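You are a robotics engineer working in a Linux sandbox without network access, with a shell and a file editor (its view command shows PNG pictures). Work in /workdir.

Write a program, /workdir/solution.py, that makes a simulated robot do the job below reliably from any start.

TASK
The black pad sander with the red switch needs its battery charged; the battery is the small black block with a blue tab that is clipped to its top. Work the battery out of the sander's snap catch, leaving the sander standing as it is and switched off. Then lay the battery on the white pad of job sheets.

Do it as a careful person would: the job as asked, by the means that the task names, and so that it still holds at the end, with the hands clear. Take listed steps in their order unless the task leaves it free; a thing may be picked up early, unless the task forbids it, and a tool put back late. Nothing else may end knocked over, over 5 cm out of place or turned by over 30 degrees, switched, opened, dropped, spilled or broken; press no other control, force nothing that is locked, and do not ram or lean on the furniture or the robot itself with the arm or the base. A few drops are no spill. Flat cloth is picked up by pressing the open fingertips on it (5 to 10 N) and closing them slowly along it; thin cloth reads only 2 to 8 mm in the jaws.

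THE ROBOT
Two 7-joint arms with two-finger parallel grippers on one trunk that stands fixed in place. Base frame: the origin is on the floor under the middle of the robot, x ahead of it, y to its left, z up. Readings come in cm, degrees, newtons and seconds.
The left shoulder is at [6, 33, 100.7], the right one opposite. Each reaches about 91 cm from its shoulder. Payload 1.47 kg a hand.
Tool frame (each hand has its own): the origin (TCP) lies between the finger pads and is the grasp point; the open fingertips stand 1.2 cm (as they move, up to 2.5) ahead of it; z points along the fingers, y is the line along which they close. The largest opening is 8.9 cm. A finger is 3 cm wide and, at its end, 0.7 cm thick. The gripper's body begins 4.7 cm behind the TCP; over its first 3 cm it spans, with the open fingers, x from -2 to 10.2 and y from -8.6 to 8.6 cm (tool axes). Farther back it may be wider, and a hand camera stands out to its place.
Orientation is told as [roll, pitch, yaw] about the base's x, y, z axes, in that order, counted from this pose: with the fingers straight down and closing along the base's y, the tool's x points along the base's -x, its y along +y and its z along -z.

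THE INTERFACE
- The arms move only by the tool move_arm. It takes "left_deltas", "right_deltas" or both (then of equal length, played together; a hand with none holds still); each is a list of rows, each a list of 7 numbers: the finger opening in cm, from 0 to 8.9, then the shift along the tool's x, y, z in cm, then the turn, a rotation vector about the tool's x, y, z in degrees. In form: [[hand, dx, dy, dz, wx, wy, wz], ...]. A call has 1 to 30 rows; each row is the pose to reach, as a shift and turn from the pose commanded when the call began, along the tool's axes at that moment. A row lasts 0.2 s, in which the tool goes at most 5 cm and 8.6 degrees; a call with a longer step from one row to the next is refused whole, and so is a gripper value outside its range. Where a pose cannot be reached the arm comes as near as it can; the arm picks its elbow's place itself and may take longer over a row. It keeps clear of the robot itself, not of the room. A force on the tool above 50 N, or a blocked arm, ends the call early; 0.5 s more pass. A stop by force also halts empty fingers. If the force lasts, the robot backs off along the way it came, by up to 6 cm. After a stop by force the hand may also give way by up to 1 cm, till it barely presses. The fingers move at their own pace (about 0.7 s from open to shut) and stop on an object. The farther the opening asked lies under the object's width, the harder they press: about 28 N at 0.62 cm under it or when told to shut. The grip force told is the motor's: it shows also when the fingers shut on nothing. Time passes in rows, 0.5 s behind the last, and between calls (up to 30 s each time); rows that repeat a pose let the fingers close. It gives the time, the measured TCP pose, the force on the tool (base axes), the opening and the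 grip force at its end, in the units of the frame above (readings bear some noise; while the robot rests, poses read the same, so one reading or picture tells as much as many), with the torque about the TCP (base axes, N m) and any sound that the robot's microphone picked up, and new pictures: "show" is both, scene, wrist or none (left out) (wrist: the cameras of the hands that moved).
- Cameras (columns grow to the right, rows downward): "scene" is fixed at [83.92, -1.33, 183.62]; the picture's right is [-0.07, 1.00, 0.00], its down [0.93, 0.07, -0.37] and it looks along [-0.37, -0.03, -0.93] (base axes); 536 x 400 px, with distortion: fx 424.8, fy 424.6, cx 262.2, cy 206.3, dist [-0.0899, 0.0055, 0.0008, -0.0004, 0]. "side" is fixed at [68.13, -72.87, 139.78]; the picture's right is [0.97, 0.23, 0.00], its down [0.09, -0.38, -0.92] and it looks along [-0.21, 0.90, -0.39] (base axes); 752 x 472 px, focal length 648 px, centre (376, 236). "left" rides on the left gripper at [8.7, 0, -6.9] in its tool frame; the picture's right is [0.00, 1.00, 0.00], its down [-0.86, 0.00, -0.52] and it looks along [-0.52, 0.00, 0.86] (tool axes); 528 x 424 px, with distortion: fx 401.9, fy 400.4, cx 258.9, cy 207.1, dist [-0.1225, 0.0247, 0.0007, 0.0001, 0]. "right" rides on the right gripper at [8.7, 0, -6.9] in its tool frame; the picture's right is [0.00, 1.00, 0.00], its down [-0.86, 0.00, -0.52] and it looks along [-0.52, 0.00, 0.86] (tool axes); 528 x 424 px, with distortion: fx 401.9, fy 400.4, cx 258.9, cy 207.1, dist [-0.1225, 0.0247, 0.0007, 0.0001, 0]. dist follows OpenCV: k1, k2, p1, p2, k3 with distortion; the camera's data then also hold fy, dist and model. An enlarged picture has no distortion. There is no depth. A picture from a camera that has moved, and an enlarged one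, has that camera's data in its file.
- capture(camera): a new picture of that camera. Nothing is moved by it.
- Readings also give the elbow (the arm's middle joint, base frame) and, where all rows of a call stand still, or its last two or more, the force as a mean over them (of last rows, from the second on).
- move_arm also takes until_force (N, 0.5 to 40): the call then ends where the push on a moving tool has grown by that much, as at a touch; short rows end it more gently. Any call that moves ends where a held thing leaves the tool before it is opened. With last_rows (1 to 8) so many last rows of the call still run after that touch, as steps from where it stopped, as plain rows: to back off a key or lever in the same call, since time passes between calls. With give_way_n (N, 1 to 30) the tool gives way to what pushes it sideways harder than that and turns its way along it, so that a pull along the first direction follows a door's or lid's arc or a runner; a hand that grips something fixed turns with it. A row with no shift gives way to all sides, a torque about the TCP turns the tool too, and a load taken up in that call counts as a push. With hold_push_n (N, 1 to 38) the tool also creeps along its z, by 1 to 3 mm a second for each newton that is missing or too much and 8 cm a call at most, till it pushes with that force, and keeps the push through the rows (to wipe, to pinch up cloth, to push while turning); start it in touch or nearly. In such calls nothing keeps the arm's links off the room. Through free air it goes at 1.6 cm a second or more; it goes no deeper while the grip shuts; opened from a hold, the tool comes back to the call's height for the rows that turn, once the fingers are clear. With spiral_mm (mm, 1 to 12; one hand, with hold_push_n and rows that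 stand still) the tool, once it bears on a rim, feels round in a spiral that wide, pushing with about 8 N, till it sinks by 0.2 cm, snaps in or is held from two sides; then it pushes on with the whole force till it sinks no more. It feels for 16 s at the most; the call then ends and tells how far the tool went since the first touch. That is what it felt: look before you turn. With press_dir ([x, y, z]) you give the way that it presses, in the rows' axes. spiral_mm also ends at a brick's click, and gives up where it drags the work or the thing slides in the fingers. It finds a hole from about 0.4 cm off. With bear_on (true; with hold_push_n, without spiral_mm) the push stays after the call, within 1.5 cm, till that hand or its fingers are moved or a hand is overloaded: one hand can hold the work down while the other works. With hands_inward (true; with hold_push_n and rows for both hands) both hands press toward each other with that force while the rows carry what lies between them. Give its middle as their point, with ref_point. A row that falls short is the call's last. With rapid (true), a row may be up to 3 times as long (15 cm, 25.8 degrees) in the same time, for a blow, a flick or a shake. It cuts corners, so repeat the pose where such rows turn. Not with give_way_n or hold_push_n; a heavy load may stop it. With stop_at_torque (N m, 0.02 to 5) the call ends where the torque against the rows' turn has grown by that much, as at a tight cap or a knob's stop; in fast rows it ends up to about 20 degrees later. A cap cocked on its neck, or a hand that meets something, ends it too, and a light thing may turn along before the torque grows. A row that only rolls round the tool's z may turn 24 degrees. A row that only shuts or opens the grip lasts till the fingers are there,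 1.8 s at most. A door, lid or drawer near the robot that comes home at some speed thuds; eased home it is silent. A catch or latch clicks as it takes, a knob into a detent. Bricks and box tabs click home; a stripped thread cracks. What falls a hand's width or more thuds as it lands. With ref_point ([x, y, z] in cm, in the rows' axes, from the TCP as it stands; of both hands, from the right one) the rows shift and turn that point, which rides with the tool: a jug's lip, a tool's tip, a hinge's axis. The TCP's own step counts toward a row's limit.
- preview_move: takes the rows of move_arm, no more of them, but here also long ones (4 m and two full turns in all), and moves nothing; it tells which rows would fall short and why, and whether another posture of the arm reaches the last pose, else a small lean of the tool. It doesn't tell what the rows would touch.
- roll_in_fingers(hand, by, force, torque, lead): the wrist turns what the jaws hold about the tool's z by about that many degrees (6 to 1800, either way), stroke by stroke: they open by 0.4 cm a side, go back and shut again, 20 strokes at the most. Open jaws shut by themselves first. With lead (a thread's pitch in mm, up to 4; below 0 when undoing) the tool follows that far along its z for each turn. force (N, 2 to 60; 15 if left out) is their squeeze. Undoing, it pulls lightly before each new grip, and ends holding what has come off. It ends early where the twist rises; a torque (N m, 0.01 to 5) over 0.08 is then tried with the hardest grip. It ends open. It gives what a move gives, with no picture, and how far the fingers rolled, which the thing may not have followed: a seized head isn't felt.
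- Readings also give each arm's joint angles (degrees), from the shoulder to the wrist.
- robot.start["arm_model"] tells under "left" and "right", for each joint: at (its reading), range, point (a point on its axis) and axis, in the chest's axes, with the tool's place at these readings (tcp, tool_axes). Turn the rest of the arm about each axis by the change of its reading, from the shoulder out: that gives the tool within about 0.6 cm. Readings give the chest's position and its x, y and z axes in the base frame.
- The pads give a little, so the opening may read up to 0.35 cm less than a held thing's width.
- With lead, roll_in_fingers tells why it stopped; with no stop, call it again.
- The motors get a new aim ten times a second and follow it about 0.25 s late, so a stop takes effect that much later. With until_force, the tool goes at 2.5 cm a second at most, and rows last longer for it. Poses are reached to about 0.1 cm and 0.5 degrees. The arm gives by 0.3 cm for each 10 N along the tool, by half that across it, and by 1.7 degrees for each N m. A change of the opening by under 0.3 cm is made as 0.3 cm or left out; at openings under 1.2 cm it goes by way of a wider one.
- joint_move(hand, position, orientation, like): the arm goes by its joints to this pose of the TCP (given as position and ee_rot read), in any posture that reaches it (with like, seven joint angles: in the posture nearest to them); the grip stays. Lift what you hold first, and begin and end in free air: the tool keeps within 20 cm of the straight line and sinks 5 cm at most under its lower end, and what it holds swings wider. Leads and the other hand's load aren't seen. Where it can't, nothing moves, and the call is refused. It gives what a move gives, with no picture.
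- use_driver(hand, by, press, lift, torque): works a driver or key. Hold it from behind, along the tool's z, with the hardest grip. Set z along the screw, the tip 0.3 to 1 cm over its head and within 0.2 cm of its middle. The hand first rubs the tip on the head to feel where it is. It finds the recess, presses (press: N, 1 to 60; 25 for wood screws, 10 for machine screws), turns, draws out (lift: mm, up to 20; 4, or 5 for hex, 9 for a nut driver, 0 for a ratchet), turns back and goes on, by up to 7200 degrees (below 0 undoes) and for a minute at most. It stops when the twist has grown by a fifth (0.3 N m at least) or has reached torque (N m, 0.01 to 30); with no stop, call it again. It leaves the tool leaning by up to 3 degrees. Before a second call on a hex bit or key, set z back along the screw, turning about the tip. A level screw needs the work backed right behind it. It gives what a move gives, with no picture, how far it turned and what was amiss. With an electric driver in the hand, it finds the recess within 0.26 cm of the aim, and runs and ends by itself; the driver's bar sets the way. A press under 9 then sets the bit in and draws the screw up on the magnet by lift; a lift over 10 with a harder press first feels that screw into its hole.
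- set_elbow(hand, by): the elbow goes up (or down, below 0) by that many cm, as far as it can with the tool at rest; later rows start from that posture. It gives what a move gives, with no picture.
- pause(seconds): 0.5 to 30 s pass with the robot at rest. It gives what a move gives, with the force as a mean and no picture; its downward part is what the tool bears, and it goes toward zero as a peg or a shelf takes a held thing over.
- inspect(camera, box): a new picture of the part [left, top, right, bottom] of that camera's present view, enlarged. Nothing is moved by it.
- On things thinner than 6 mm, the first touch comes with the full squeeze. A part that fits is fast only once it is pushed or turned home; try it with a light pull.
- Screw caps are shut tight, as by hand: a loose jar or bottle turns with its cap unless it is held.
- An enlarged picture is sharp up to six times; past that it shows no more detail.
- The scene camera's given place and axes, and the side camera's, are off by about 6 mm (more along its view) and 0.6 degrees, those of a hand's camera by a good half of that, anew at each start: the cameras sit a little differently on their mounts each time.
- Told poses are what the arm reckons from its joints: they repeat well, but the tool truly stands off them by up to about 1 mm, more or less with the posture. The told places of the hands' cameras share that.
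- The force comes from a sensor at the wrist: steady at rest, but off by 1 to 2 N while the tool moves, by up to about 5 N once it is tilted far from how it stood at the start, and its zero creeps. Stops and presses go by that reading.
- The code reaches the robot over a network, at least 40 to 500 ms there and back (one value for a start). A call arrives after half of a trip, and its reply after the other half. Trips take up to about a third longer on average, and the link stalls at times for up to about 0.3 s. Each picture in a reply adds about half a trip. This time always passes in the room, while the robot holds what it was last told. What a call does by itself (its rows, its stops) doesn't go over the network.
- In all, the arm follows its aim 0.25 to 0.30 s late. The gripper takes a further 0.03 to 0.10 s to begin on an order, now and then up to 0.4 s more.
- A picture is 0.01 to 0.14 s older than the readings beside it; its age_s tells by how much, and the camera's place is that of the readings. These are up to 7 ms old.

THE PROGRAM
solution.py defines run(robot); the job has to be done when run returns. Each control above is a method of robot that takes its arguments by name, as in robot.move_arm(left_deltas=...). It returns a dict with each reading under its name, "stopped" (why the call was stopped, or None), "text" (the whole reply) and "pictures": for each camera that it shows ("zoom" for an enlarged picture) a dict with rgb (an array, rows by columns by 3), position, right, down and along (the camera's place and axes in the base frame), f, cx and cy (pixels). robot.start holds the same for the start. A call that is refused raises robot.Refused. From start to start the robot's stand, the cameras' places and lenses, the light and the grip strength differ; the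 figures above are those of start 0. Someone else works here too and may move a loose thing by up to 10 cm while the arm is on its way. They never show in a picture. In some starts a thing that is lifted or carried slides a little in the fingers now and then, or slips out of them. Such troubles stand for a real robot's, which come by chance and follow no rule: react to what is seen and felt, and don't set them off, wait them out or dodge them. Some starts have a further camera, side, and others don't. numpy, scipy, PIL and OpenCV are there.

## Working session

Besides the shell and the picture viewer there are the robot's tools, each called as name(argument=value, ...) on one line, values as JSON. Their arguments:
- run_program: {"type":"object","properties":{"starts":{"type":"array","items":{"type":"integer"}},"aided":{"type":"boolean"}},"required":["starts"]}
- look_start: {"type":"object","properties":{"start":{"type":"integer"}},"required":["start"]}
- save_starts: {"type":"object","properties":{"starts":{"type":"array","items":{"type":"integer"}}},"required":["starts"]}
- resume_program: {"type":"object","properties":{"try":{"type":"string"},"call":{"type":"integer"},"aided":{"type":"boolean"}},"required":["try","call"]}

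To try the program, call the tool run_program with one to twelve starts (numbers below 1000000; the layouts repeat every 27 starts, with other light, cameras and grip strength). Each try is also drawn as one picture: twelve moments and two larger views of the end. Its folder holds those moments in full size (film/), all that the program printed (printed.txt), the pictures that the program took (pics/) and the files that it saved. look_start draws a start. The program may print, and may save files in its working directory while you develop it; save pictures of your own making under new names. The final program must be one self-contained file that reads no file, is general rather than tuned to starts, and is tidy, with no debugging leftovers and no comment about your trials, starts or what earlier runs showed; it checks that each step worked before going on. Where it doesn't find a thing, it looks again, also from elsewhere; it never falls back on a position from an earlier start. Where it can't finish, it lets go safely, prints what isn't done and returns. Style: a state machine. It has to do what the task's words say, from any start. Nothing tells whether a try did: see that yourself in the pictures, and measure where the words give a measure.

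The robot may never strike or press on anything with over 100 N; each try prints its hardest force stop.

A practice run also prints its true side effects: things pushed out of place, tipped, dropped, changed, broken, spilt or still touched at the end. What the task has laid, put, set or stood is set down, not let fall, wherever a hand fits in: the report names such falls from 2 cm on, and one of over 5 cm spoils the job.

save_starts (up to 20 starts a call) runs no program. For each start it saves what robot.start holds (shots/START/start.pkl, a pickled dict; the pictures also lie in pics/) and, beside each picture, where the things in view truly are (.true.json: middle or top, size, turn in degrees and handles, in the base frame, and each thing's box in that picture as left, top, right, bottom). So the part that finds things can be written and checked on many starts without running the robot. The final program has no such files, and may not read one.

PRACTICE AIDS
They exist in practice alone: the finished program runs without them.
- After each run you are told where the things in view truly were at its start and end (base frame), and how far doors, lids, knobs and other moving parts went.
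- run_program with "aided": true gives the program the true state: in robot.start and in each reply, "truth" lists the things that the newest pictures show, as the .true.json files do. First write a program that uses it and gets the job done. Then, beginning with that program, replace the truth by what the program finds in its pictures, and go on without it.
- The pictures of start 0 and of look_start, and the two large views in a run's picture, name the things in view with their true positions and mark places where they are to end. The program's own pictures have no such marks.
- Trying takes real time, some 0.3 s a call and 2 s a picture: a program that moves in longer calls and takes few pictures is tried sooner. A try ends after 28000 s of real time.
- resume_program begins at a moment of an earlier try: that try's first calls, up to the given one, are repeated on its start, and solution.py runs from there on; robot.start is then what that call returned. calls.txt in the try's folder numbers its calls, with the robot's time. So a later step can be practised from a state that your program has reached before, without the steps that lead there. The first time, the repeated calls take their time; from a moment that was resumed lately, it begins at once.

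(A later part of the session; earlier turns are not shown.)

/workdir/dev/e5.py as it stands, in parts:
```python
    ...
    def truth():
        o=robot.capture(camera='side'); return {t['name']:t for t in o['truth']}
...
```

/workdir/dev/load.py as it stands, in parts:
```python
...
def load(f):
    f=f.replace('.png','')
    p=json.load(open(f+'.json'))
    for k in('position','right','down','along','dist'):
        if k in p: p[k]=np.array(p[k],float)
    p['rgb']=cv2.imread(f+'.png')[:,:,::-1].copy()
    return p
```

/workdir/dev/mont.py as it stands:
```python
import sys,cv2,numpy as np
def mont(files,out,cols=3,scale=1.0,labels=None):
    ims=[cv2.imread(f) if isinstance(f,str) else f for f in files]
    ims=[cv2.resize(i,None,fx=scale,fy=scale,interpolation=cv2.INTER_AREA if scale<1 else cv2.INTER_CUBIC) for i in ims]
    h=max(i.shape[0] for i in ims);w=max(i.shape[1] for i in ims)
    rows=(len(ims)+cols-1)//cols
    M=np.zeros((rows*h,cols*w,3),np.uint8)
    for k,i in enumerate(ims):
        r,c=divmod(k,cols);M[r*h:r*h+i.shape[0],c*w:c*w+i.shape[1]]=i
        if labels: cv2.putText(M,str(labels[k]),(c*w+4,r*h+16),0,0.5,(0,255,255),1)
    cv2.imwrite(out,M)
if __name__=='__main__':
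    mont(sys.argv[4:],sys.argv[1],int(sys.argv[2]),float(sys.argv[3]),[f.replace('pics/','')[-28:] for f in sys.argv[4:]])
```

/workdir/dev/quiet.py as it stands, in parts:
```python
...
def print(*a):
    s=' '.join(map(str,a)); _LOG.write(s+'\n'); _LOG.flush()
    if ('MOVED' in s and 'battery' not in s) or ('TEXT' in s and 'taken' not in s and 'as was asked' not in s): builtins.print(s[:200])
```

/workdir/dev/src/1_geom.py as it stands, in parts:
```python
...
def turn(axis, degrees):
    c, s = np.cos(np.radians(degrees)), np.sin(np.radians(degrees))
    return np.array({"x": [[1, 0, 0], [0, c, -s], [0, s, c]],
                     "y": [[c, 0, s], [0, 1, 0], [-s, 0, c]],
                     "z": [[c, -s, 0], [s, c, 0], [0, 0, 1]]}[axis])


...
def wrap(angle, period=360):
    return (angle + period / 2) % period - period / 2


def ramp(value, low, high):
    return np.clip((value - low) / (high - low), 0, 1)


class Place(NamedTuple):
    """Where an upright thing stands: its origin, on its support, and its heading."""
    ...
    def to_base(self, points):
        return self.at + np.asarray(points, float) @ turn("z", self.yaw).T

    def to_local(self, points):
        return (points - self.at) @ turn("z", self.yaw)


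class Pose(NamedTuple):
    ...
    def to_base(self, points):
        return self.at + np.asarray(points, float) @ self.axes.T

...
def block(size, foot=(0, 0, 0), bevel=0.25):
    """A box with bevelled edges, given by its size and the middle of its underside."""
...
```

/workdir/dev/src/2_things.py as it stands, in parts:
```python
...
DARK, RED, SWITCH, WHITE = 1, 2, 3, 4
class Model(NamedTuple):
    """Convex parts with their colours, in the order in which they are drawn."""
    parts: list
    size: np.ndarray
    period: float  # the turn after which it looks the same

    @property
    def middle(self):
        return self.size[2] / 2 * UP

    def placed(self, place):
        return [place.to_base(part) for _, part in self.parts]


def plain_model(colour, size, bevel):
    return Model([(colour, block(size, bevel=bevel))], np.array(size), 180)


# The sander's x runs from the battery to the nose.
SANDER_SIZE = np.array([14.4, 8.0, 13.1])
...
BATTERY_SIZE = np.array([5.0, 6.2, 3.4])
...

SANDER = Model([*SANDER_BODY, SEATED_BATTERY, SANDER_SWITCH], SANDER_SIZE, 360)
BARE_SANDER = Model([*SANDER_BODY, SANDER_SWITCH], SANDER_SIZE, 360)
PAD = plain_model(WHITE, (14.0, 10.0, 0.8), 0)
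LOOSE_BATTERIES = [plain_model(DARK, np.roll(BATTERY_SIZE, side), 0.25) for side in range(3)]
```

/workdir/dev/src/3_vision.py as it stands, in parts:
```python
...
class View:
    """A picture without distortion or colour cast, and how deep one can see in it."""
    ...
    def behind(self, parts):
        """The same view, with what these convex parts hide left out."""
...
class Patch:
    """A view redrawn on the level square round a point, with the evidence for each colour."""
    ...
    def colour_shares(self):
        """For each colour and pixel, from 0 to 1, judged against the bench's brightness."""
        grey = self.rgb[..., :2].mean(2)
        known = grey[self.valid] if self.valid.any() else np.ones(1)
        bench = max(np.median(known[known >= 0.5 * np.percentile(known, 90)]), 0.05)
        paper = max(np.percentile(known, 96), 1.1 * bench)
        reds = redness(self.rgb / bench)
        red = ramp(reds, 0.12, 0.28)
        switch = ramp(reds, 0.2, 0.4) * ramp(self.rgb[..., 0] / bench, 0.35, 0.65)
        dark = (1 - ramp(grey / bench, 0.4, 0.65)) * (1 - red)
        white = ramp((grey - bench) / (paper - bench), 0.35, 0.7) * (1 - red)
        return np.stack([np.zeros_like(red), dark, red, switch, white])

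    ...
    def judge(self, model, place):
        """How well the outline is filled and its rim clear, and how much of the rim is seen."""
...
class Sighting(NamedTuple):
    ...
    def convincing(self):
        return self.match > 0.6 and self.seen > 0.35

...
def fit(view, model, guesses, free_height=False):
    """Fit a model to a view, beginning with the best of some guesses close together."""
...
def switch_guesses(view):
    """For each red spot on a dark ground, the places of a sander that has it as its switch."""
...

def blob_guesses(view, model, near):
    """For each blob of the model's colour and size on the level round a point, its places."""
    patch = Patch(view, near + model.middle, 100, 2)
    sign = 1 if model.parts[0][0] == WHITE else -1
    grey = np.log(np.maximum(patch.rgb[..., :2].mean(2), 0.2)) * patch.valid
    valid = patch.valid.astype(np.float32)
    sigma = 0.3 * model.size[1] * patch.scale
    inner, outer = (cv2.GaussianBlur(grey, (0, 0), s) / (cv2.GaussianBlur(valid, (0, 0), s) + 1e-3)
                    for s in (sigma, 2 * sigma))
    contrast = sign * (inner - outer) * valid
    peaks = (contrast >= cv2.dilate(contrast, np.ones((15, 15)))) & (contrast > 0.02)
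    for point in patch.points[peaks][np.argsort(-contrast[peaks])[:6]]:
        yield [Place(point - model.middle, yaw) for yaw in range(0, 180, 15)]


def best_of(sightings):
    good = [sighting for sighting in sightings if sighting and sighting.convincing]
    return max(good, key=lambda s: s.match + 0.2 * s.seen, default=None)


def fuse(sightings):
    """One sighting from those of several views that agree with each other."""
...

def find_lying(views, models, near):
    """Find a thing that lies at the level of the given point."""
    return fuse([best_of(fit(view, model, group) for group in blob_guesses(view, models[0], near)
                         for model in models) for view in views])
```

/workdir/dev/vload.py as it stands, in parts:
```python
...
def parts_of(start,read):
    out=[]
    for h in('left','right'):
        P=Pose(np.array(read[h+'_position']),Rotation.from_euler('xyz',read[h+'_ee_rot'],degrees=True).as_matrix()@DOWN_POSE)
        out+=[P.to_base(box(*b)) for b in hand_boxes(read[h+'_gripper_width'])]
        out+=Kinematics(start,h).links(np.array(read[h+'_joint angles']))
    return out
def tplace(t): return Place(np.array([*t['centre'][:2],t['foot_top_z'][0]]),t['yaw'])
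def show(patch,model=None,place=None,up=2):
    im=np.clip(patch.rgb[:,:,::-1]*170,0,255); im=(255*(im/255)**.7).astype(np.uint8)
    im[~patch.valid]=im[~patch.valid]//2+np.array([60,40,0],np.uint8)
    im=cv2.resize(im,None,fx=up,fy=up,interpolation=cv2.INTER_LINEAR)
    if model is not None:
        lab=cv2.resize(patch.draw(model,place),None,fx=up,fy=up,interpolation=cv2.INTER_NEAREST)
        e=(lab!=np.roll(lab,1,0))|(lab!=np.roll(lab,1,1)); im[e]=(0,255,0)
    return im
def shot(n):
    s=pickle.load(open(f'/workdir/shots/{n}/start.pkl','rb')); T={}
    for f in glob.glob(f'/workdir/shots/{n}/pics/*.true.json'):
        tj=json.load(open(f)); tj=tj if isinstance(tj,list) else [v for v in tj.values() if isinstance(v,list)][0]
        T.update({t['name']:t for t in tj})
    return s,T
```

View /workdir/dev/m1.png

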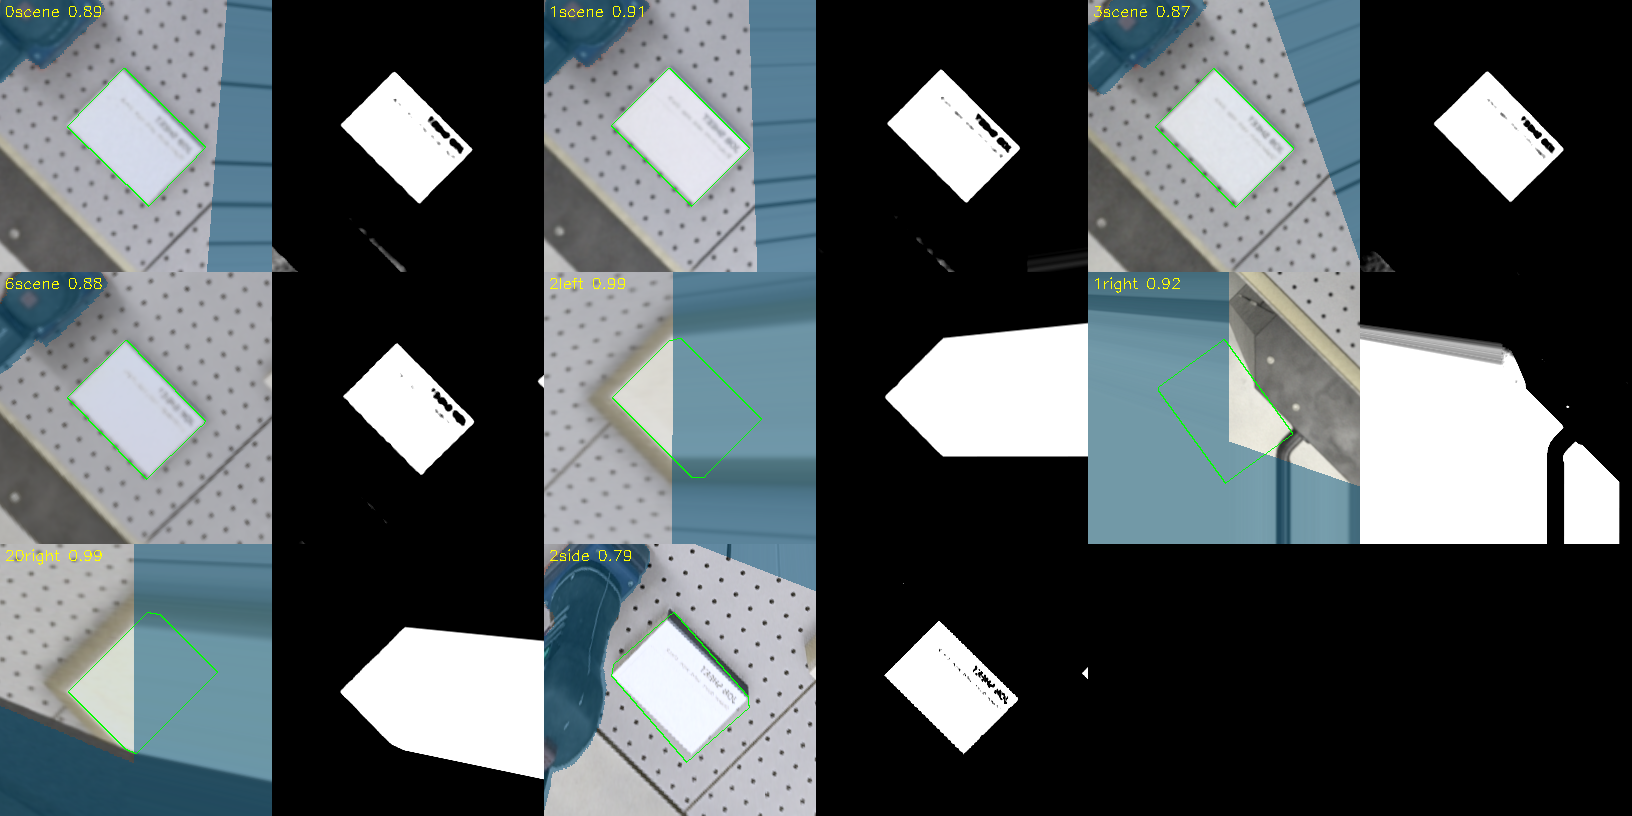

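```bash
cd /workdir/dev && python3 - <<'E'
s=open('src/3_vision.py').read()
a=s.index('def blob_guesses'); b=s.index('def best_of')
s=s[:a]+'''def blob_guesses(view, model, near):
    """For each spot of the model's colour that stands out all round, its places there."""
    patch = Patch(view, near + model.middle, 100, 2)
    sign = 1 if model.parts[0][0] == WHITE else -1
    shade = sign * np.log(np.maximum(cv2.GaussianBlur(patch.rgb[..., 2], (0, 0), 2), 0.15))
    shade[~patch.valid] = np.nan
    radius = (np.linalg.norm(model.size) / 2 + 2) * patch.scale
    ring = np.array([np.roll(shade, np.round(radius * turn("z", angle)[0, :2]).astype(int), (0, 1))
                     for angle in range(0, 360, 20)])
    ground = np.sort(np.nan_to_num(ring, nan=-9), axis=0)[-4]
    contrast = np.where(patch.valid & (np.isnan(ring).mean(0) < 0.5), shade - ground, 0)
    contrast = cv2.GaussianBlur(np.maximum(contrast, 0), (0, 0), 3)
    peaks = (contrast >= cv2.dilate(contrast, np.ones((15, 15)))) & (contrast > 0.03)
    for point in patch.points[peaks][np.argsort(-contrast[peaks])[:4]]:
        yield [Place(point - model.middle, yaw) for yaw in range(0, 180, 15)]


'''+s[b:]
s=s.replace("self.seen > 0.35","self.seen > 0.55")
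s=s.replace('''        paper = max(np.percentile(known, 96), 1.1 * bench)
''','''        blue = self.rgb[..., 2]
        known = blue[self.valid] if self.valid.any() else np.ones(1)
        ground = np.median(known[known >= 0.5 * np.percentile(known, 90)])
        paper = max(np.percentile(known, 96), 1.1 * ground, 0.05)
''').replace("ramp((grey - bench) / (paper - bench), 0.35, 0.7)","ramp((blue - ground) / (paper - ground), 0.35, 0.7)")
s=s.replace('''def find_lying(views, models, near):
    """Find a thing that lies at the level of the given point."""
    return fuse([best_of(fit(view, model, group) for group in blob_guesses(view, models[0], near)
                         for model in models) for view in views])
''','''def find_lying(views, models, near, last=None):
    """Find a thing that lies at the level of the given point."""
    def guesses(view):
        return [*blob_guesses(view, models[0], near), *([[last]] if last else [])]

    return fuse([best_of(fit(view, model, group) for group in guesses(view) for model in models)
                 for view in views])
''')
open('src/3_vision.py','w').write(s)
s=open('src/2_things.py').read()
s=s.replace('''PAD = plain_model(WHITE, (14.0, 10.0, 0.8), 0)
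LOOSE_BATTERIES = [plain_model(DARK, np.roll(BATTERY_SIZE, side), 0.25) for side in range(3)]''','''PAD = Model([(WHITE, box((-7, 7), (-5, 5), [0.8]))], np.array([14.0, 10.0, 0.8]), 180)
LOOSE_BATTERIES = [Model([(DARK, block(size))], size, 180)
                   for size in (np.roll(BATTERY_SIZE, side) for side in range(3))]''')
s=s.replace('''def plain_model(colour, size, bevel):
    return Model([(colour, block(size, bevel=bevel))], np.array(size), 180)


''','')
open('src/2_things.py','w').write(s)
E
cat > v2.py <<'E'
from vload import *
from multiprocessing import Pool
cv2.setNumThreads(1)
def one(n):
    s,T=shot(n)
    P=tplace(T['pad sander']); D=tplace(T['pad of job sheets']); parts=parts_of(s,s); out=''
    t=time.time(); views={c:View(p,parts).behind(SANDER.placed(P)) for c,p in s['pictures'].items()}
    for c,v in views.items():
        ss=[fit(v,PAD,g) for g in blob_guesses(v,PAD,P.at)]
        b=best_of(ss)
        out+=(f" {c[:2]} "+(f"{np.linalg.norm(b.place.at-D.at):.1f} {wrap(b.place.yaw-D.yaw,180):.0f} {b.match:.2f}/{b.seen:.2f}" if b else ' -')+' |'+' '.join(f"{x.match:.2f}/{x.seen:.2f}" for x in ss if x is not b and x.match>.5 and x.seen>.4)).ljust(40)
    return f"{n:2d}"+out
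with Pool(2) as p:
    for r in p.imap(one,range(int(sys.argv[1]),int(sys.argv[2]))): print(r)
E
python3 v2.py 0 27
```

```text
 0 sc 0.3 0 0.90/1.00 |                    ri  - |0.53/0.43                        le 0.2 0 0.93/1.00 |                    si 0.4 -0 0.93/0.85 |                  
 1 sc 0.3 -2 0.91/0.96 |                   ri  - |                                 le 0.4 0 0.91/0.99 |                    si 0.4 0 0.94/0.90 |                   
 2 sc 0.8 2 0.90/1.00 |                    ri  - |0.91/0.52 0.70/0.55              le 1.0 0 0.91/1.00 |1.00/0.44           si 0.6 2 0.90/0.98 |0.54/1.00 0.63/0.42 0.58/0.97
 3 sc 1.7 0 0.88/1.00 |                    ri  - |                                 le 0.3 0 0.91/1.00 |0.54/0.54           si  - |                                
 4 sc 0.4 0 0.88/1.00 |                    ri  - |0.51/0.64                        le 0.5 0 0.95/1.00 |                    si 1.1 -0 0.93/0.95 |0.52/0.42         
 5 sc 0.4 0 0.92/1.00 |                    ri  - |                                 le 0.3 0 0.92/1.00 |                    si 0.2 1 0.93/1.00 |0.51/0.75          
 6 sc 0.6 0 0.90/1.00 |0.50/1.00 0.50/1.00 ri  - |0.77/0.43 0.86/0.44              le 0.3 0 0.93/1.00 |0.56/0.51 0.56/0.51 si  - |                                
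 7 sc 0.3 1 0.91/1.00 |0.66/0.65           ri  - |                                 le 0.7 0 0.90/0.87 |                    si 0.9 0 0.92/0.87 |0.53/1.00          
 8 sc 0.6 0 0.90/1.00 |0.53/0.56 0.71/0.58 ri  - |                                 le 0.6 0 0.93/1.00 |                    si 1.3 -0 0.95/0.86 |0.63/1.00         
 9 sc 1.0 0 0.90/1.00 |                    ri  - |0.54/0.66                        le 0.3 0 0.95/1.00 |0.82/1.00           si 1.2 -0 0.90/0.91 |0.68/1.00         
10 sc 1.4 0 0.93/1.00 |                    ri  - |0.57/0.41                        le 0.6 0 0.91/1.00 |0.52/0.44           si  - |0.52/0.43                       
11 sc 1.1 0 0.92/0.94 |                    ri  - |0.59/0.52                        le 0.6 1 0.88/1.00 |                    si 0.5 -0 0.94/0.80 |0.60/1.00         
12 sc 0.5 -0 0.89/1.00 |0.57/0.76          ri  - |0.64/0.41                        le 1.3 0 0.94/0.97 |                    si 1.3 0 0.94/0.70 |0.61/1.00          
13 sc 1.0 0 0.91/1.00 |0.55/1.00           ri  - |0.56/0.66                        le 0.9 -2 0.96/1.00 |0.95/0.99          si 0.7 1 0.93/0.96 |0.73/0.43          
14 sc 0.8 0 0.90/1.00 |                    ri  - |                                 le 0.7 0 0.91/1.00 |                    si  - |0.58/0.51 0.78/0.41             
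15 sc 0.9 1 0.90/1.00 |0.52/0.71 0.53/0.58 ri  - |0.53/0.60                        le 0.3 0 0.93/0.94 |0.53/0.46           si  - |0.54/0.43 0.85/0.42             
16 sc 1.1 -2 0.91/1.00 |                   ri  - |                                 le 0.5 1 0.94/1.00 |0.93/1.00           si 0.3 -1 0.94/0.82 |0.71/0.61         
17 sc 0.9 2 0.89/1.00 |0.67/0.70           ri  - |0.53/0.64                        le 0.3 -1 0.89/1.00 |                   si 0.4 0 0.95/0.63 |                   
18 sc 1.0 0 0.91/1.00 |                    ri  - |                                 le 0.5 0 0.90/1.00 |0.53/0.52           si 2.0 0 0.96/0.73 |0.52/1.00          
19 sc 1.3 1 0.89/1.00 |                    ri  - |                                 le 0.5 0 0.89/1.00 |0.54/0.41           si 0.8 0 0.93/0.64 |0.58/0.56          
20 sc 0.7 3 0.89/1.00 |0.60/0.49           ri  - |0.62/0.41 0.59/0.43 0.98/0.47    le 1.0 0 0.93/1.00 |                    si 0.8 -1 0.95/0.88 |0.55/1.00         
21 sc 0.8 1 0.87/1.00 |                    ri  - |                                 le 0.2 0 0.95/0.95 |0.94/0.95           si 0.9 0 0.95/0.86 |0.62/0.98          
22 sc 0.3 1 0.90/1.00 |0.55/0.47 0.57/0.51 ri  - |                                 le 0.4 0 0.91/1.00 |0.52/0.48           si 0.3 1 0.92/0.96 |0.62/1.00          
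23 sc 1.5 -0 0.90/1.00 |                   ri  - |0.53/0.46 0.99/0.46              le 1.0 0 0.89/1.00 |                    si 57.8 33 0.66/0.64 |                 
24 sc 0.7 2 0.91/1.00 |                    ri  - |                                 le 0.8 0 0.88/1.00 |                    si 1.7 2 0.87/0.92 |                   
25 sc 0.8 0 0.91/1.00 |0.73/0.41 0.51/1.00 ri  - |                                 le 0.2 0 0.92/0.99 |                    si 2.3 0 0.96/1.00 |0.68/0.67          
26 sc 0.7 2 0.90/1.00 |                    ri  - |                                 le 0.4 0 0.91/1.00 |                    si 1.4 -1 0.94/0.73 |0.62/1.00         
```

```bash
cd /workdir/dev && python3 - <<'E'
s=open('src/2_things.py').read()
s=s.replace('''    period: float  # the turn after which it looks the same
''','''    period: float       # the turn after which it looks the same
    least_match: float  # a poorer fit is something else
''').replace("SANDER_SIZE, 360)","SANDER_SIZE, 360, 0.68)").replace("0.8]), 180)","0.8]), 180, 0.76)").replace("size, 180)","size, 180, 0.7)")
open('src/2_things.py','w').write(s)
s=open('src/3_vision.py').read()
s=s.replace("self.match > 0.6 and","self.match > self.model.least_match and")
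open('src/3_vision.py','w').write(s)
E
cat > v4.py <<'E'
from vload import *
from multiprocessing import Pool
import collections
cv2.setNumThreads(1)
def one(f):
    L=pickle.load(open(f,'rb')); R=[]
    for e in L['log']:
        T=e['truth']; tag=e['tag']
        if tag in('around','gripped'): continue
        P=tplace(T['pad sander']); D=tplace(T['pad of job sheets']); B=tplace(T['sander battery']); parts=parts_of(L['start'],e['read'])
        M=SANDER if tag in('far','near','held') else BARE_SANDER
        bat=LOOSE_BATTERIES[0].placed(B)
        V={c:View(p,parts) for c,p in e['pics'].items()}
        def rec(what,c,s,truth,per):
            R.append((tag,what,c,f.split('/')[-2],None if s is None else (*truth.to_local(s.place.at),wrap(s.place.yaw-truth.yaw,per),s.match,s.seen)))
        ss=[];ps=[];bs=[]
        for c,v in V.items():
            v1=v if M is SANDER else v.behind(bat)
            last=Place(P.at+np.random.randn(3)*.5,P.yaw+np.random.randn()*2)
            al=[fit(v1,M,g,True) for g in [*switch_guesses(v1),[last]]]
            s=best_of(al); rec('S',c,s,P,360); ss.append(s); rec('Sraw',c,al[-1],P,360)
            v2=v.behind(M.placed(P)+bat)
            p=find_lying([v2],[PAD],P.at,Place(D.at+[.5,-.4,0],D.yaw+2)); rec('P',c,p,D,180); ps.append(p)
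            if tag=='end':
                v3=v.behind(M.placed(P))
                b=find_lying([v3],LOOSE_BATTERIES,P.at+.8*UP); rec('B',c,b,B,180); bs.append(b)
                if b and b.model is not LOOSE_BATTERIES[0]: print('wrong face',f,c)
        rec('S','ALL',fuse(ss),P,360); rec('P','ALL',fuse(ps),D,180)
        if bs: rec('B','ALL',fuse(bs),B,180)
    return R
with Pool(2) as p: R=sum(p.map(one,sorted(glob.glob('/workdir/runs/0[01][0-9]_start*/log.pkl'))),[])
pickle.dump(R,open('/tmp/v4.pkl','wb'))
G=collections.defaultdict(list)
for t,w,c,n,r in R: G[w,t,c].append(r)
for k in sorted(G,key=lambda k:k[0]):
    a=np.array([r for r in G[k] if r is not None]).reshape(-1,6)
    print(' '.join(k).ljust(18),f'{len(a):2d}/{len(G[k])}',*( ['mean',a[:,:4].mean(0),'sd',a[:,:4].std(0),'max',np.abs(a[:,:4]).max(0),'min m/s',a[:,4:].min(0)] if len(a) else []))
E
time python3 v4.py
```

```text
wrong face /workdir/runs/008_start0/log.pkl scene
wrong face /workdir/runs/008_start0/log.pkl left
wrong face /workdir/runs/008_start1/log.pkl left
wrong face /workdir/runs/008_start2/log.pkl scene
wrong face /workdir/runs/008_start2/log.pkl left
wrong face /workdir/runs/009_start10/log.pkl scene
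wrong face /workdir/runs/009_start10/log.pkl left
wrong face /workdir/runs/009_start3/log.pkl scene
wrong face /workdir/runs/009_start3/log.pkl left
wrong face /workdir/runs/009_start4/log.pkl left
wrong face /workdir/runs/009_start5/log.pkl left
wrong face /workdir/runs/009_start6/log.pkl scene
wrong face /workdir/runs/009_start6/log.pkl left
wrong face /workdir/runs/010_start1010/log.pkl scene
wrong face /workdir/runs/010_start1010/log.pkl left
wrong face /workdir/runs/010_start1111/log.pkl scene
wrong face /workdir/runs/010_start1111/log.pkl left
wrong face /workdir/runs/010_start1212/log.pkl left
wrong face /workdir/runs/010_start202/log.pkl scene
wrong face /workdir/runs/010_start202/log.pkl left
wrong face /workdir/runs/010_start707/log.pkl scene
wrong face /workdir/runs/010_start707/log.pkl left
wrong face /workdir/runs/010_start808/log.pkl left
wrong face /workdir/runs/010_start909/log.pkl scene
wrong face /workdir/runs/010_start909/log.pkl left
wrong face /workdir/runs/009_start11/log.pkl left
wrong face /workdir/runs/009_start12/log.pkl left
wrong face /workdir/runs/009_start13/log.pkl scene
wrong face /workdir/runs/009_start13/log.pkl left
wrong face /workdir/runs/009_start14/log.pkl scene
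wrong face /workdir/runs/009_start14/log.pkl left
wrong face /workdir/runs/009_start7/log.pkl scene
wrong face /workdir/runs/009_start7/log.pkl left
wrong face /workdir/runs/009_start8/log.pkl scene
wrong face /workdir/runs/009_start8/log.pkl left
wrong face /workdir/runs/009_start9/log.pkl left
wrong face /workdir/runs/010_start101/log.pkl left
wrong face /workdir/runs/010_start303/log.pkl scene
wrong face /workdir/runs/010_start303/log.pkl left
wrong face /workdir/runs/010_start404/log.pkl left
wrong face /workdir/runs/010_start505/log.pkl scene
wrong face /workdir/runs/010_start505/log.pkl left
wrong face /workdir/runs/010_start606/log.pkl scene
wrong face /workdir/runs/010_start606/log.pkl left
B end scene        27/27 mean [ 0.06  0.08 -0.   -1.55] sd [ 0.71  0.71  0.   17.52] max [ 1.58  1.64  0.   89.52] min m/s [0.75 0.78]
B end left         27/27 mean [-0.62  0.08 -0.   -5.93] sd [ 0.38  0.16  0.   41.65] max [ 1.3   0.36  0.   89.92] min m/s [0.78 1.  ]
B end right        27/27 mean [ 0.17 -0.16 -0.    5.88] sd [0.32 0.52 0.   2.9 ] max [0.81 1.51 0.   9.52] min m/s [0.74 0.97]
B end ALL          27/27 mean [-0.26  0.08 -0.2  -0.43] sd [ 0.43  0.38  0.37 17.74] max [ 1.07  1.13  0.97 89.92] min m/s [0.75 0.82]
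P far scene        27/27 mean [-0.14 -0.09  0.    0.17] sd [0.71 0.77 0.   0.71] max [1.59 1.88 0.   2.  ] min m/s [0.87 0.94]
P far left         27/27 mean [-0.28 -0.08  0.    0.39] sd [0.24 0.33 0.   0.68] max [0.84 0.87 0.   2.04] min m/s [0.9  0.57]
P far right        27/27 mean [ 0.08 -0.21  0.   -0.02] sd [0.56 0.32 0.   1.23] max [1.42 0.9  0.   2.96] min m/s [0.86 0.61]
P far ALL          27/27 mean [-0.09 -0.17  0.05  0.19] sd [0.3  0.25 0.33 0.63] max [0.86 0.66 0.65 1.26] min m/s [0.87 0.94]
P near scene       27/27 mean [-0.14 -0.1   0.    0.13] sd [0.71 0.75 0.   0.65] max [1.58 1.78 0.   1.48] min m/s [0.87 0.94]
P near left         0/27
P near right        5/27 mean [ 0.1   0.03 -0.   -0.42] sd [0.43 0.24 0.   0.48] max [0.93 0.4  0.   1.04] min m/s [0.93 0.56]
P near ALL         27/27 mean [-0.19 -0.01 -0.01  0.13] sd [0.67 0.68 0.17 0.61] max [1.58 1.78 0.57 1.04] min m/s [0.87 0.94]
P held left         0/27
P held right        0/27
P held ALL          0/27
P pulled left       0/27
P pulled right      0/27
P pulled ALL        0/27
P over scene        8/27 mean [ 0.02 -0.42 -0.   -0.06] sd [0.63 0.68 0.   0.17] max [1.35 1.53 0.   0.52] min m/s [0.8  0.56]
P over left         0/27
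P over right        0/27
P over ALL          8/27 mean [ 0.02 -0.42  0.   -0.06] sd [0.63 0.68 0.   0.17] max [1.35 1.53 0.   0.52] min m/s [0.8  0.56]
P end scene         0/27
P end left         16/27 mean [-0.1  -0.    0.    0.12] sd [0.19 0.21 0.   0.28] max [0.47 0.52 0.   1.04] min m/s [0.76 1.  ]
P end right         0/27
P end ALL          16/27 mean [-0.1  -0.    0.    0.12] sd [0.19 0.21 0.   0.28] max [0.47 0.52 0.   1.04] min m/s [0.76 1.  ]
S far scene        27/27 mean [ 0.05 -0.13 -0.91 -0.38] sd [0.82 0.64 1.07 0.59] max [2.23 1.54 2.82 1.58] min m/s [0.7 0.9]
S far left         27/27 mean [ 0.16  0.08 -0.07 -0.01] sd [0.35 0.2  0.47 0.57] max [0.85 0.49 1.34 1.1 ] min m/s [0.86 1.  ]
S far right        27/27 mean [-0.38  0.36 -0.38  0.5 ] sd [0.28 0.24 0.36 0.52] max [0.96 0.91 1.33 1.71] min m/s [0.73 0.86]
S far ALL          27/27 mean [-0.    0.09  0.09  0.18] sd [0.22 0.16 0.28 0.39] max [0.54 0.6  0.65 1.08] min m/s [0.7 0.9]
S near scene       23/27 mean [ 0.08 -0.14 -0.85 -0.21] sd [0.74 0.6  0.82 0.62] max [1.94 1.59 2.02 1.43] min m/s [0.68 0.57]
S near left        27/27 mean [ 0.06  0.08  0.04 -0.  ] sd [0.29 0.18 0.38 0.31] max [0.64 0.46 1.16 0.63] min m/s [0.85 1.  ]
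S near right       22/27 mean [-0.22  0.04 -0.09  1.13] sd [0.3  0.22 0.31 0.62] max [0.8  0.44 0.74 2.  ] min m/s [0.68 0.87]
S near ALL         27/27 mean [-0.04  0.05  0.15  0.43] sd [0.21 0.15 0.27 0.41] max [0.57 0.41 0.86 1.12] min m/s [0.68 0.57]
S held left        18/27 mean [ 0.21  0.11 -0.28  0.18] sd [0.24 0.19 0.25 0.34] max [0.67 0.43 0.78 0.81] min m/s [0.8  0.55]
S held right        0/27
S held ALL         18/27 mean [ 0.21  0.11 -0.28  0.18] sd [0.24 0.19 0.25 0.34] max [0.67 0.43 0.78 0.81] min m/s [0.8  0.55]
S pulled left       0/27
S pulled right      0/27
S pulled ALL        0/27
S over scene       23/27 mean [ 0.17 -0.17 -0.92 -0.83] sd [0.85 0.63 1.15 0.8 ] max [2.21 1.46 2.76 2.11] min m/s [0.68 0.89]
S over left         0/27
S over right       27/27 mean [-0.29  0.27 -0.26  0.11] sd [0.27 0.26 0.31 0.61] max [0.89 0.85 1.1  1.5 ] min m/s [0.73 0.81]
S over ALL         27/27 mean [-0.1   0.12 -0.03 -0.05] sd [0.3  0.27 0.39 0.56] max [0.6  0.83 0.92 1.5 ] min m/s [0.68 0.81]
S end scene        27/27 mean [ 0.06 -0.11 -1.   -0.72] sd [0.8  0.64 1.11 0.75] max [2.09 1.47 3.38 2.32] min m/s [0.71 0.89]
S end left          0/27
S end right        27/27 mean [-0.3   0.28 -0.27  0.23] sd [0.28 0.27 0.32 0.68] max [0.93 0.89 1.16 2.  ] min m/s [0.73 0.85]
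S end ALL          27/27 mean [-0.11  0.12 -0.03  0.04] sd [0.3  0.29 0.41 0.59] max [0.57 1.03 0.88 2.06] min m/s [0.71 0.89]
Sraw far scene     27/27 mean [ 0.   -0.09 -0.7  -0.64] sd [0.78 0.63 1.11 0.81] max [1.98 1.54 2.82 2.07] min m/s [0.69 0.9 ]
Sraw far left      27/27 mean [0.08 0.09 0.02 0.05] sd [0.36 0.19 0.45 0.65] max [0.94 0.49 1.34 1.36] min m/s [0.85 1.  ]
Sraw far right     27/27 mean [-0.37  0.36 -0.37  0.54] sd [0.28 0.26 0.34 0.47] max [0.95 0.9  1.28 1.71] min m/s [0.72 0.87]
Sraw near scene    27/27 mean [ 0.   -0.1  -0.75 -0.59] sd [0.78 0.67 1.22 1.76] max [1.94 1.59 3.37 7.06] min m/s [0.64 0.33]
Sraw near left     27/27 mean [0.01 0.07 0.1  0.01] sd [0.38 0.18 0.46 0.7 ] max [0.93 0.45 1.16 1.62] min m/s [0.84 1.  ]
Sraw near right    27/27 mean [-0.09 -0.05 -0.02  1.89] sd [0.37 0.27 0.3  2.1 ] max [ 0.79  0.64  0.89 12.03] min m/s [0.52 0.87]
Sraw held left     27/27 mean [0.16 0.12 0.1  0.52] sd [0.26 0.23 0.77 1.87] max [0.74 0.98 3.48 9.59] min m/s [0.59 0.48]
Sraw held right    27/27 mean [ 0.03 -0.11  0.63  0.16] sd [0.27 0.24 0.42 2.7 ] max [0.72 0.58 1.52 5.82] min m/s [0.77 0.28]
Sraw pulled left   27/27 mean [-0.3   0.    1.83  1.83] sd [ 0.5   0.35  1.68 14.23] max [ 1.51  0.7   4.99 32.23] min m/s [0.34 0.  ]
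Sraw pulled right  27/27 mean [ 0.02 -0.14  0.58 -0.04] sd [0.26 0.21 0.34 2.99] max [0.63 0.45 1.21 6.88] min m/s [0.74 0.27]
Sraw over scene    27/27 mean [ 0.09 -0.12 -0.88 -0.77] sd [0.8  0.63 1.19 0.88] max [2.21 1.41 3.66 2.11] min m/s [0.65 0.89]
Sraw over left     27/27 mean [0.01 0.1  0.05 0.73] sd [0.37 0.29 0.47 2.21] max [1.06 0.55 0.84 4.22] min m/s [0. 0.]
Sraw over right    27/27 mean [-0.3   0.27 -0.27  0.24] sd [0.28 0.28 0.33 0.77] max [0.89 0.85 1.1  1.5 ] min m/s [0.73 0.85]
Sraw end scene     27/27 mean [ 0.05 -0.09 -0.82 -0.9 ] sd [0.78 0.64 1.06 0.74] max [2.09 1.47 3.38 2.32] min m/s [0.71 0.89]
Sraw end left      27/27 mean [ 0.09 -0.23  0.11  0.39] sd [0.49 0.44 0.76 0.78] max [1.07 1.03 2.07 1.69] min m/s [0.77 0.21]
Sraw end right     27/27 mean [-0.32  0.28 -0.27  0.39] sd [0.27 0.28 0.34 0.76] max [0.93 0.95 1.3  2.  ] min m/s [0.72 0.85]
real	1m37.325s
user	2m54.495s
sys	0m1.043s
```

```bash
cd /workdir/dev && cat > v5.py <<'E'
from vload import *
ims=[];lab=[]
def g2(a): return cv2.cvtColor((a*255).astype(np.uint8),cv2.COLOR_GRAY2BGR)
for n in sys.argv[1:]:
    L=pickle.load(open(f'/workdir/runs/{n}/log.pkl','rb'))
    for e in L['log']:
        T=e['truth']; tag=e['tag']
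        if tag not in('over','end'): continue
        P=tplace(T['pad sander']); D=tplace(T['pad of job sheets']); B=tplace(T['sander battery']); parts=parts_of(L['start'],e['read'])
        for c,p in e['pics'].items():
            v=View(p,parts).behind(BARE_SANDER.placed(P)+(LOOSE_BATTERIES[0].placed(B) if tag=='over' else []))
            pa=Patch(v,D.at,34,8)
            ims.append(show(pa,PAD,D,1)); lab.append(tag+c)
        for c,p in e['pics'].items():
            v=View(p,parts).behind(BARE_SANDER.placed(P)+LOOSE_BATTERIES[0].placed(B))
            pa=Patch(v,D.at,34,8)
            ims.append(g2(pa.shares[4]*pa.valid)); lab.append(str(np.round(pa.judge(PAD,D),2)))
mont(ims,'m1.png',6,1,lab)
E
python3 v5.py 008_start0 009_start6
```

```text
(no output)
```

View /workdir/dev/m1.png

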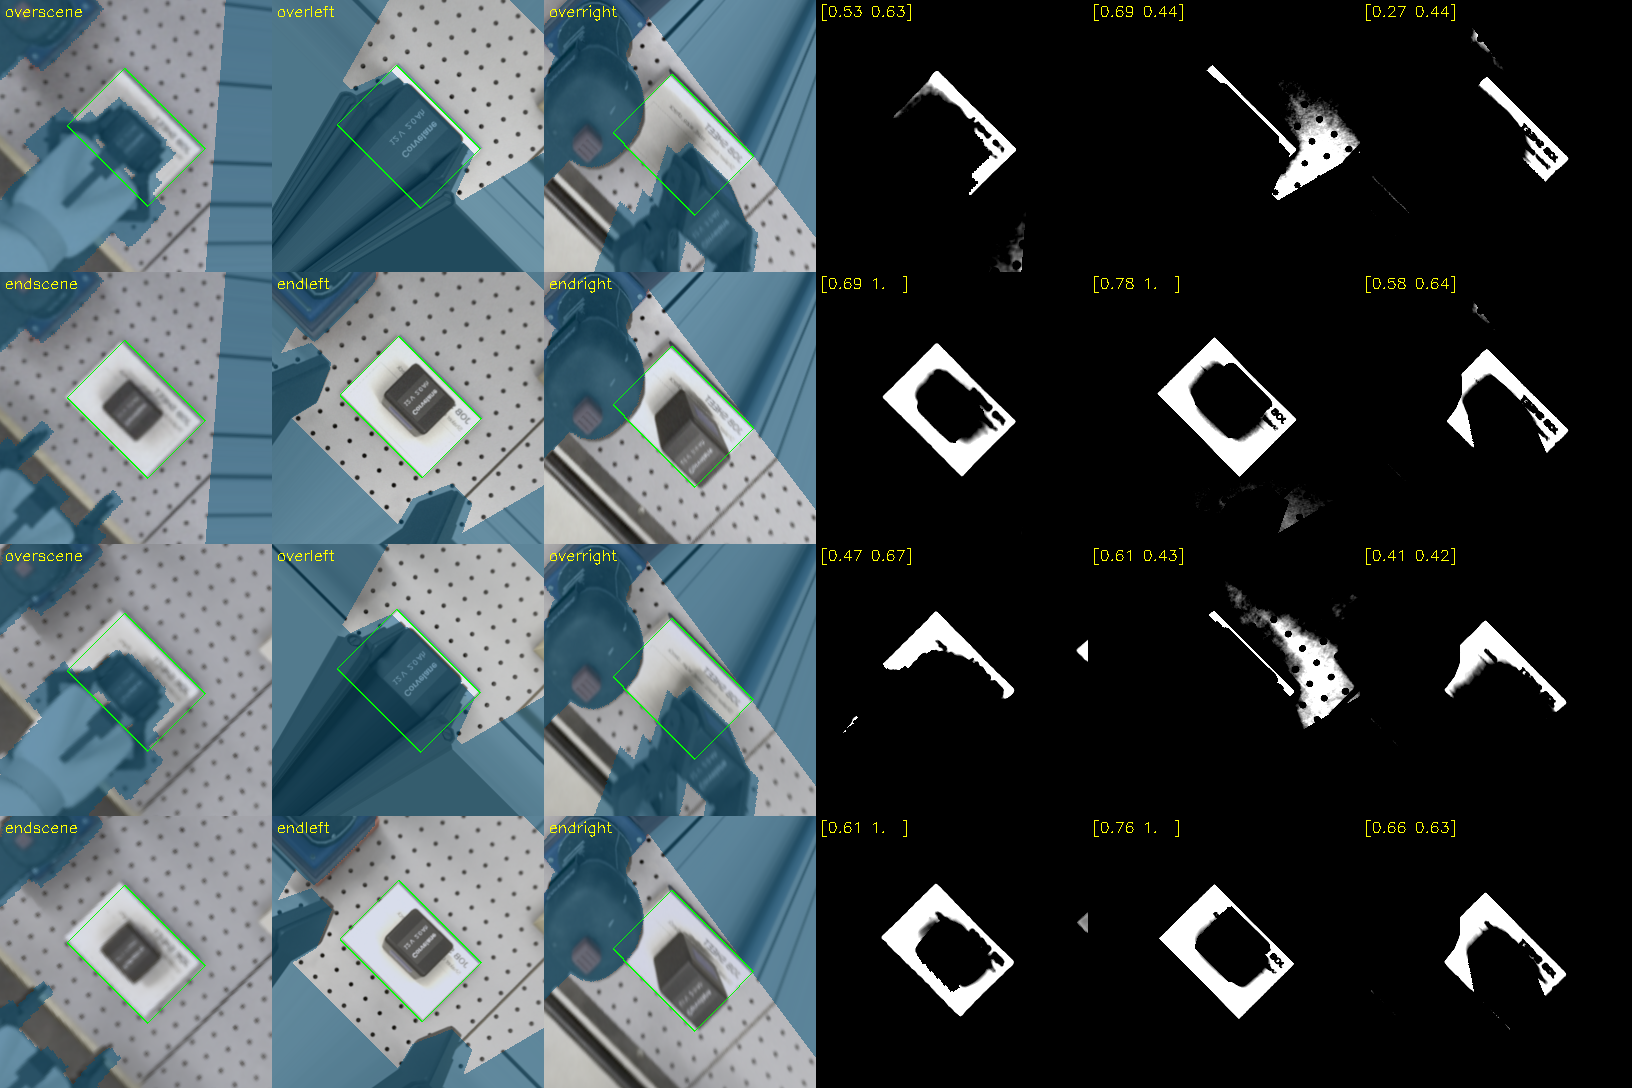

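```bash
cd /workdir/dev && cat > v6.py <<'E'
from vload import *
ims=[];lab=[]
R=pickle.load(open('/tmp/v4.pkl','rb'))
for tag,c in (('far','scene'),('far','right'),('near','right'),('held','left')):
  rs=sorted([(r[4],n) for t,w,cc,n,r in R if (t,w,cc)==(tag,'Sraw',c)])
  for m,n in (rs[0],rs[2],rs[13]):
    L=pickle.load(open(f'/workdir/runs/{n}/log.pkl','rb'))
    e=[e for e in L['log'] if e['tag']==tag][0]
    T=e['truth']; P=tplace(T['pad sander']); parts=parts_of(L['start'],e['read'])
    v=View(e['pics'][c],parts); s=fit(v,SANDER,[P],True)
    pa=Patch(v,s.place.to_base(SANDER.middle),26,11)
    ims.append(show(pa,SANDER,s.place,1)); lab.append(f'{tag}{c} {s.match:.2f}')
    ims.append((np.dstack([pa.shares[1],pa.shares[3],pa.shares[2]])*255*pa.valid[...,None]).astype(np.uint8)); lab.append(n)
mont(ims,'m1.png',6,1,lab)
E
python3 v6.py
```

```text
(no output)
```

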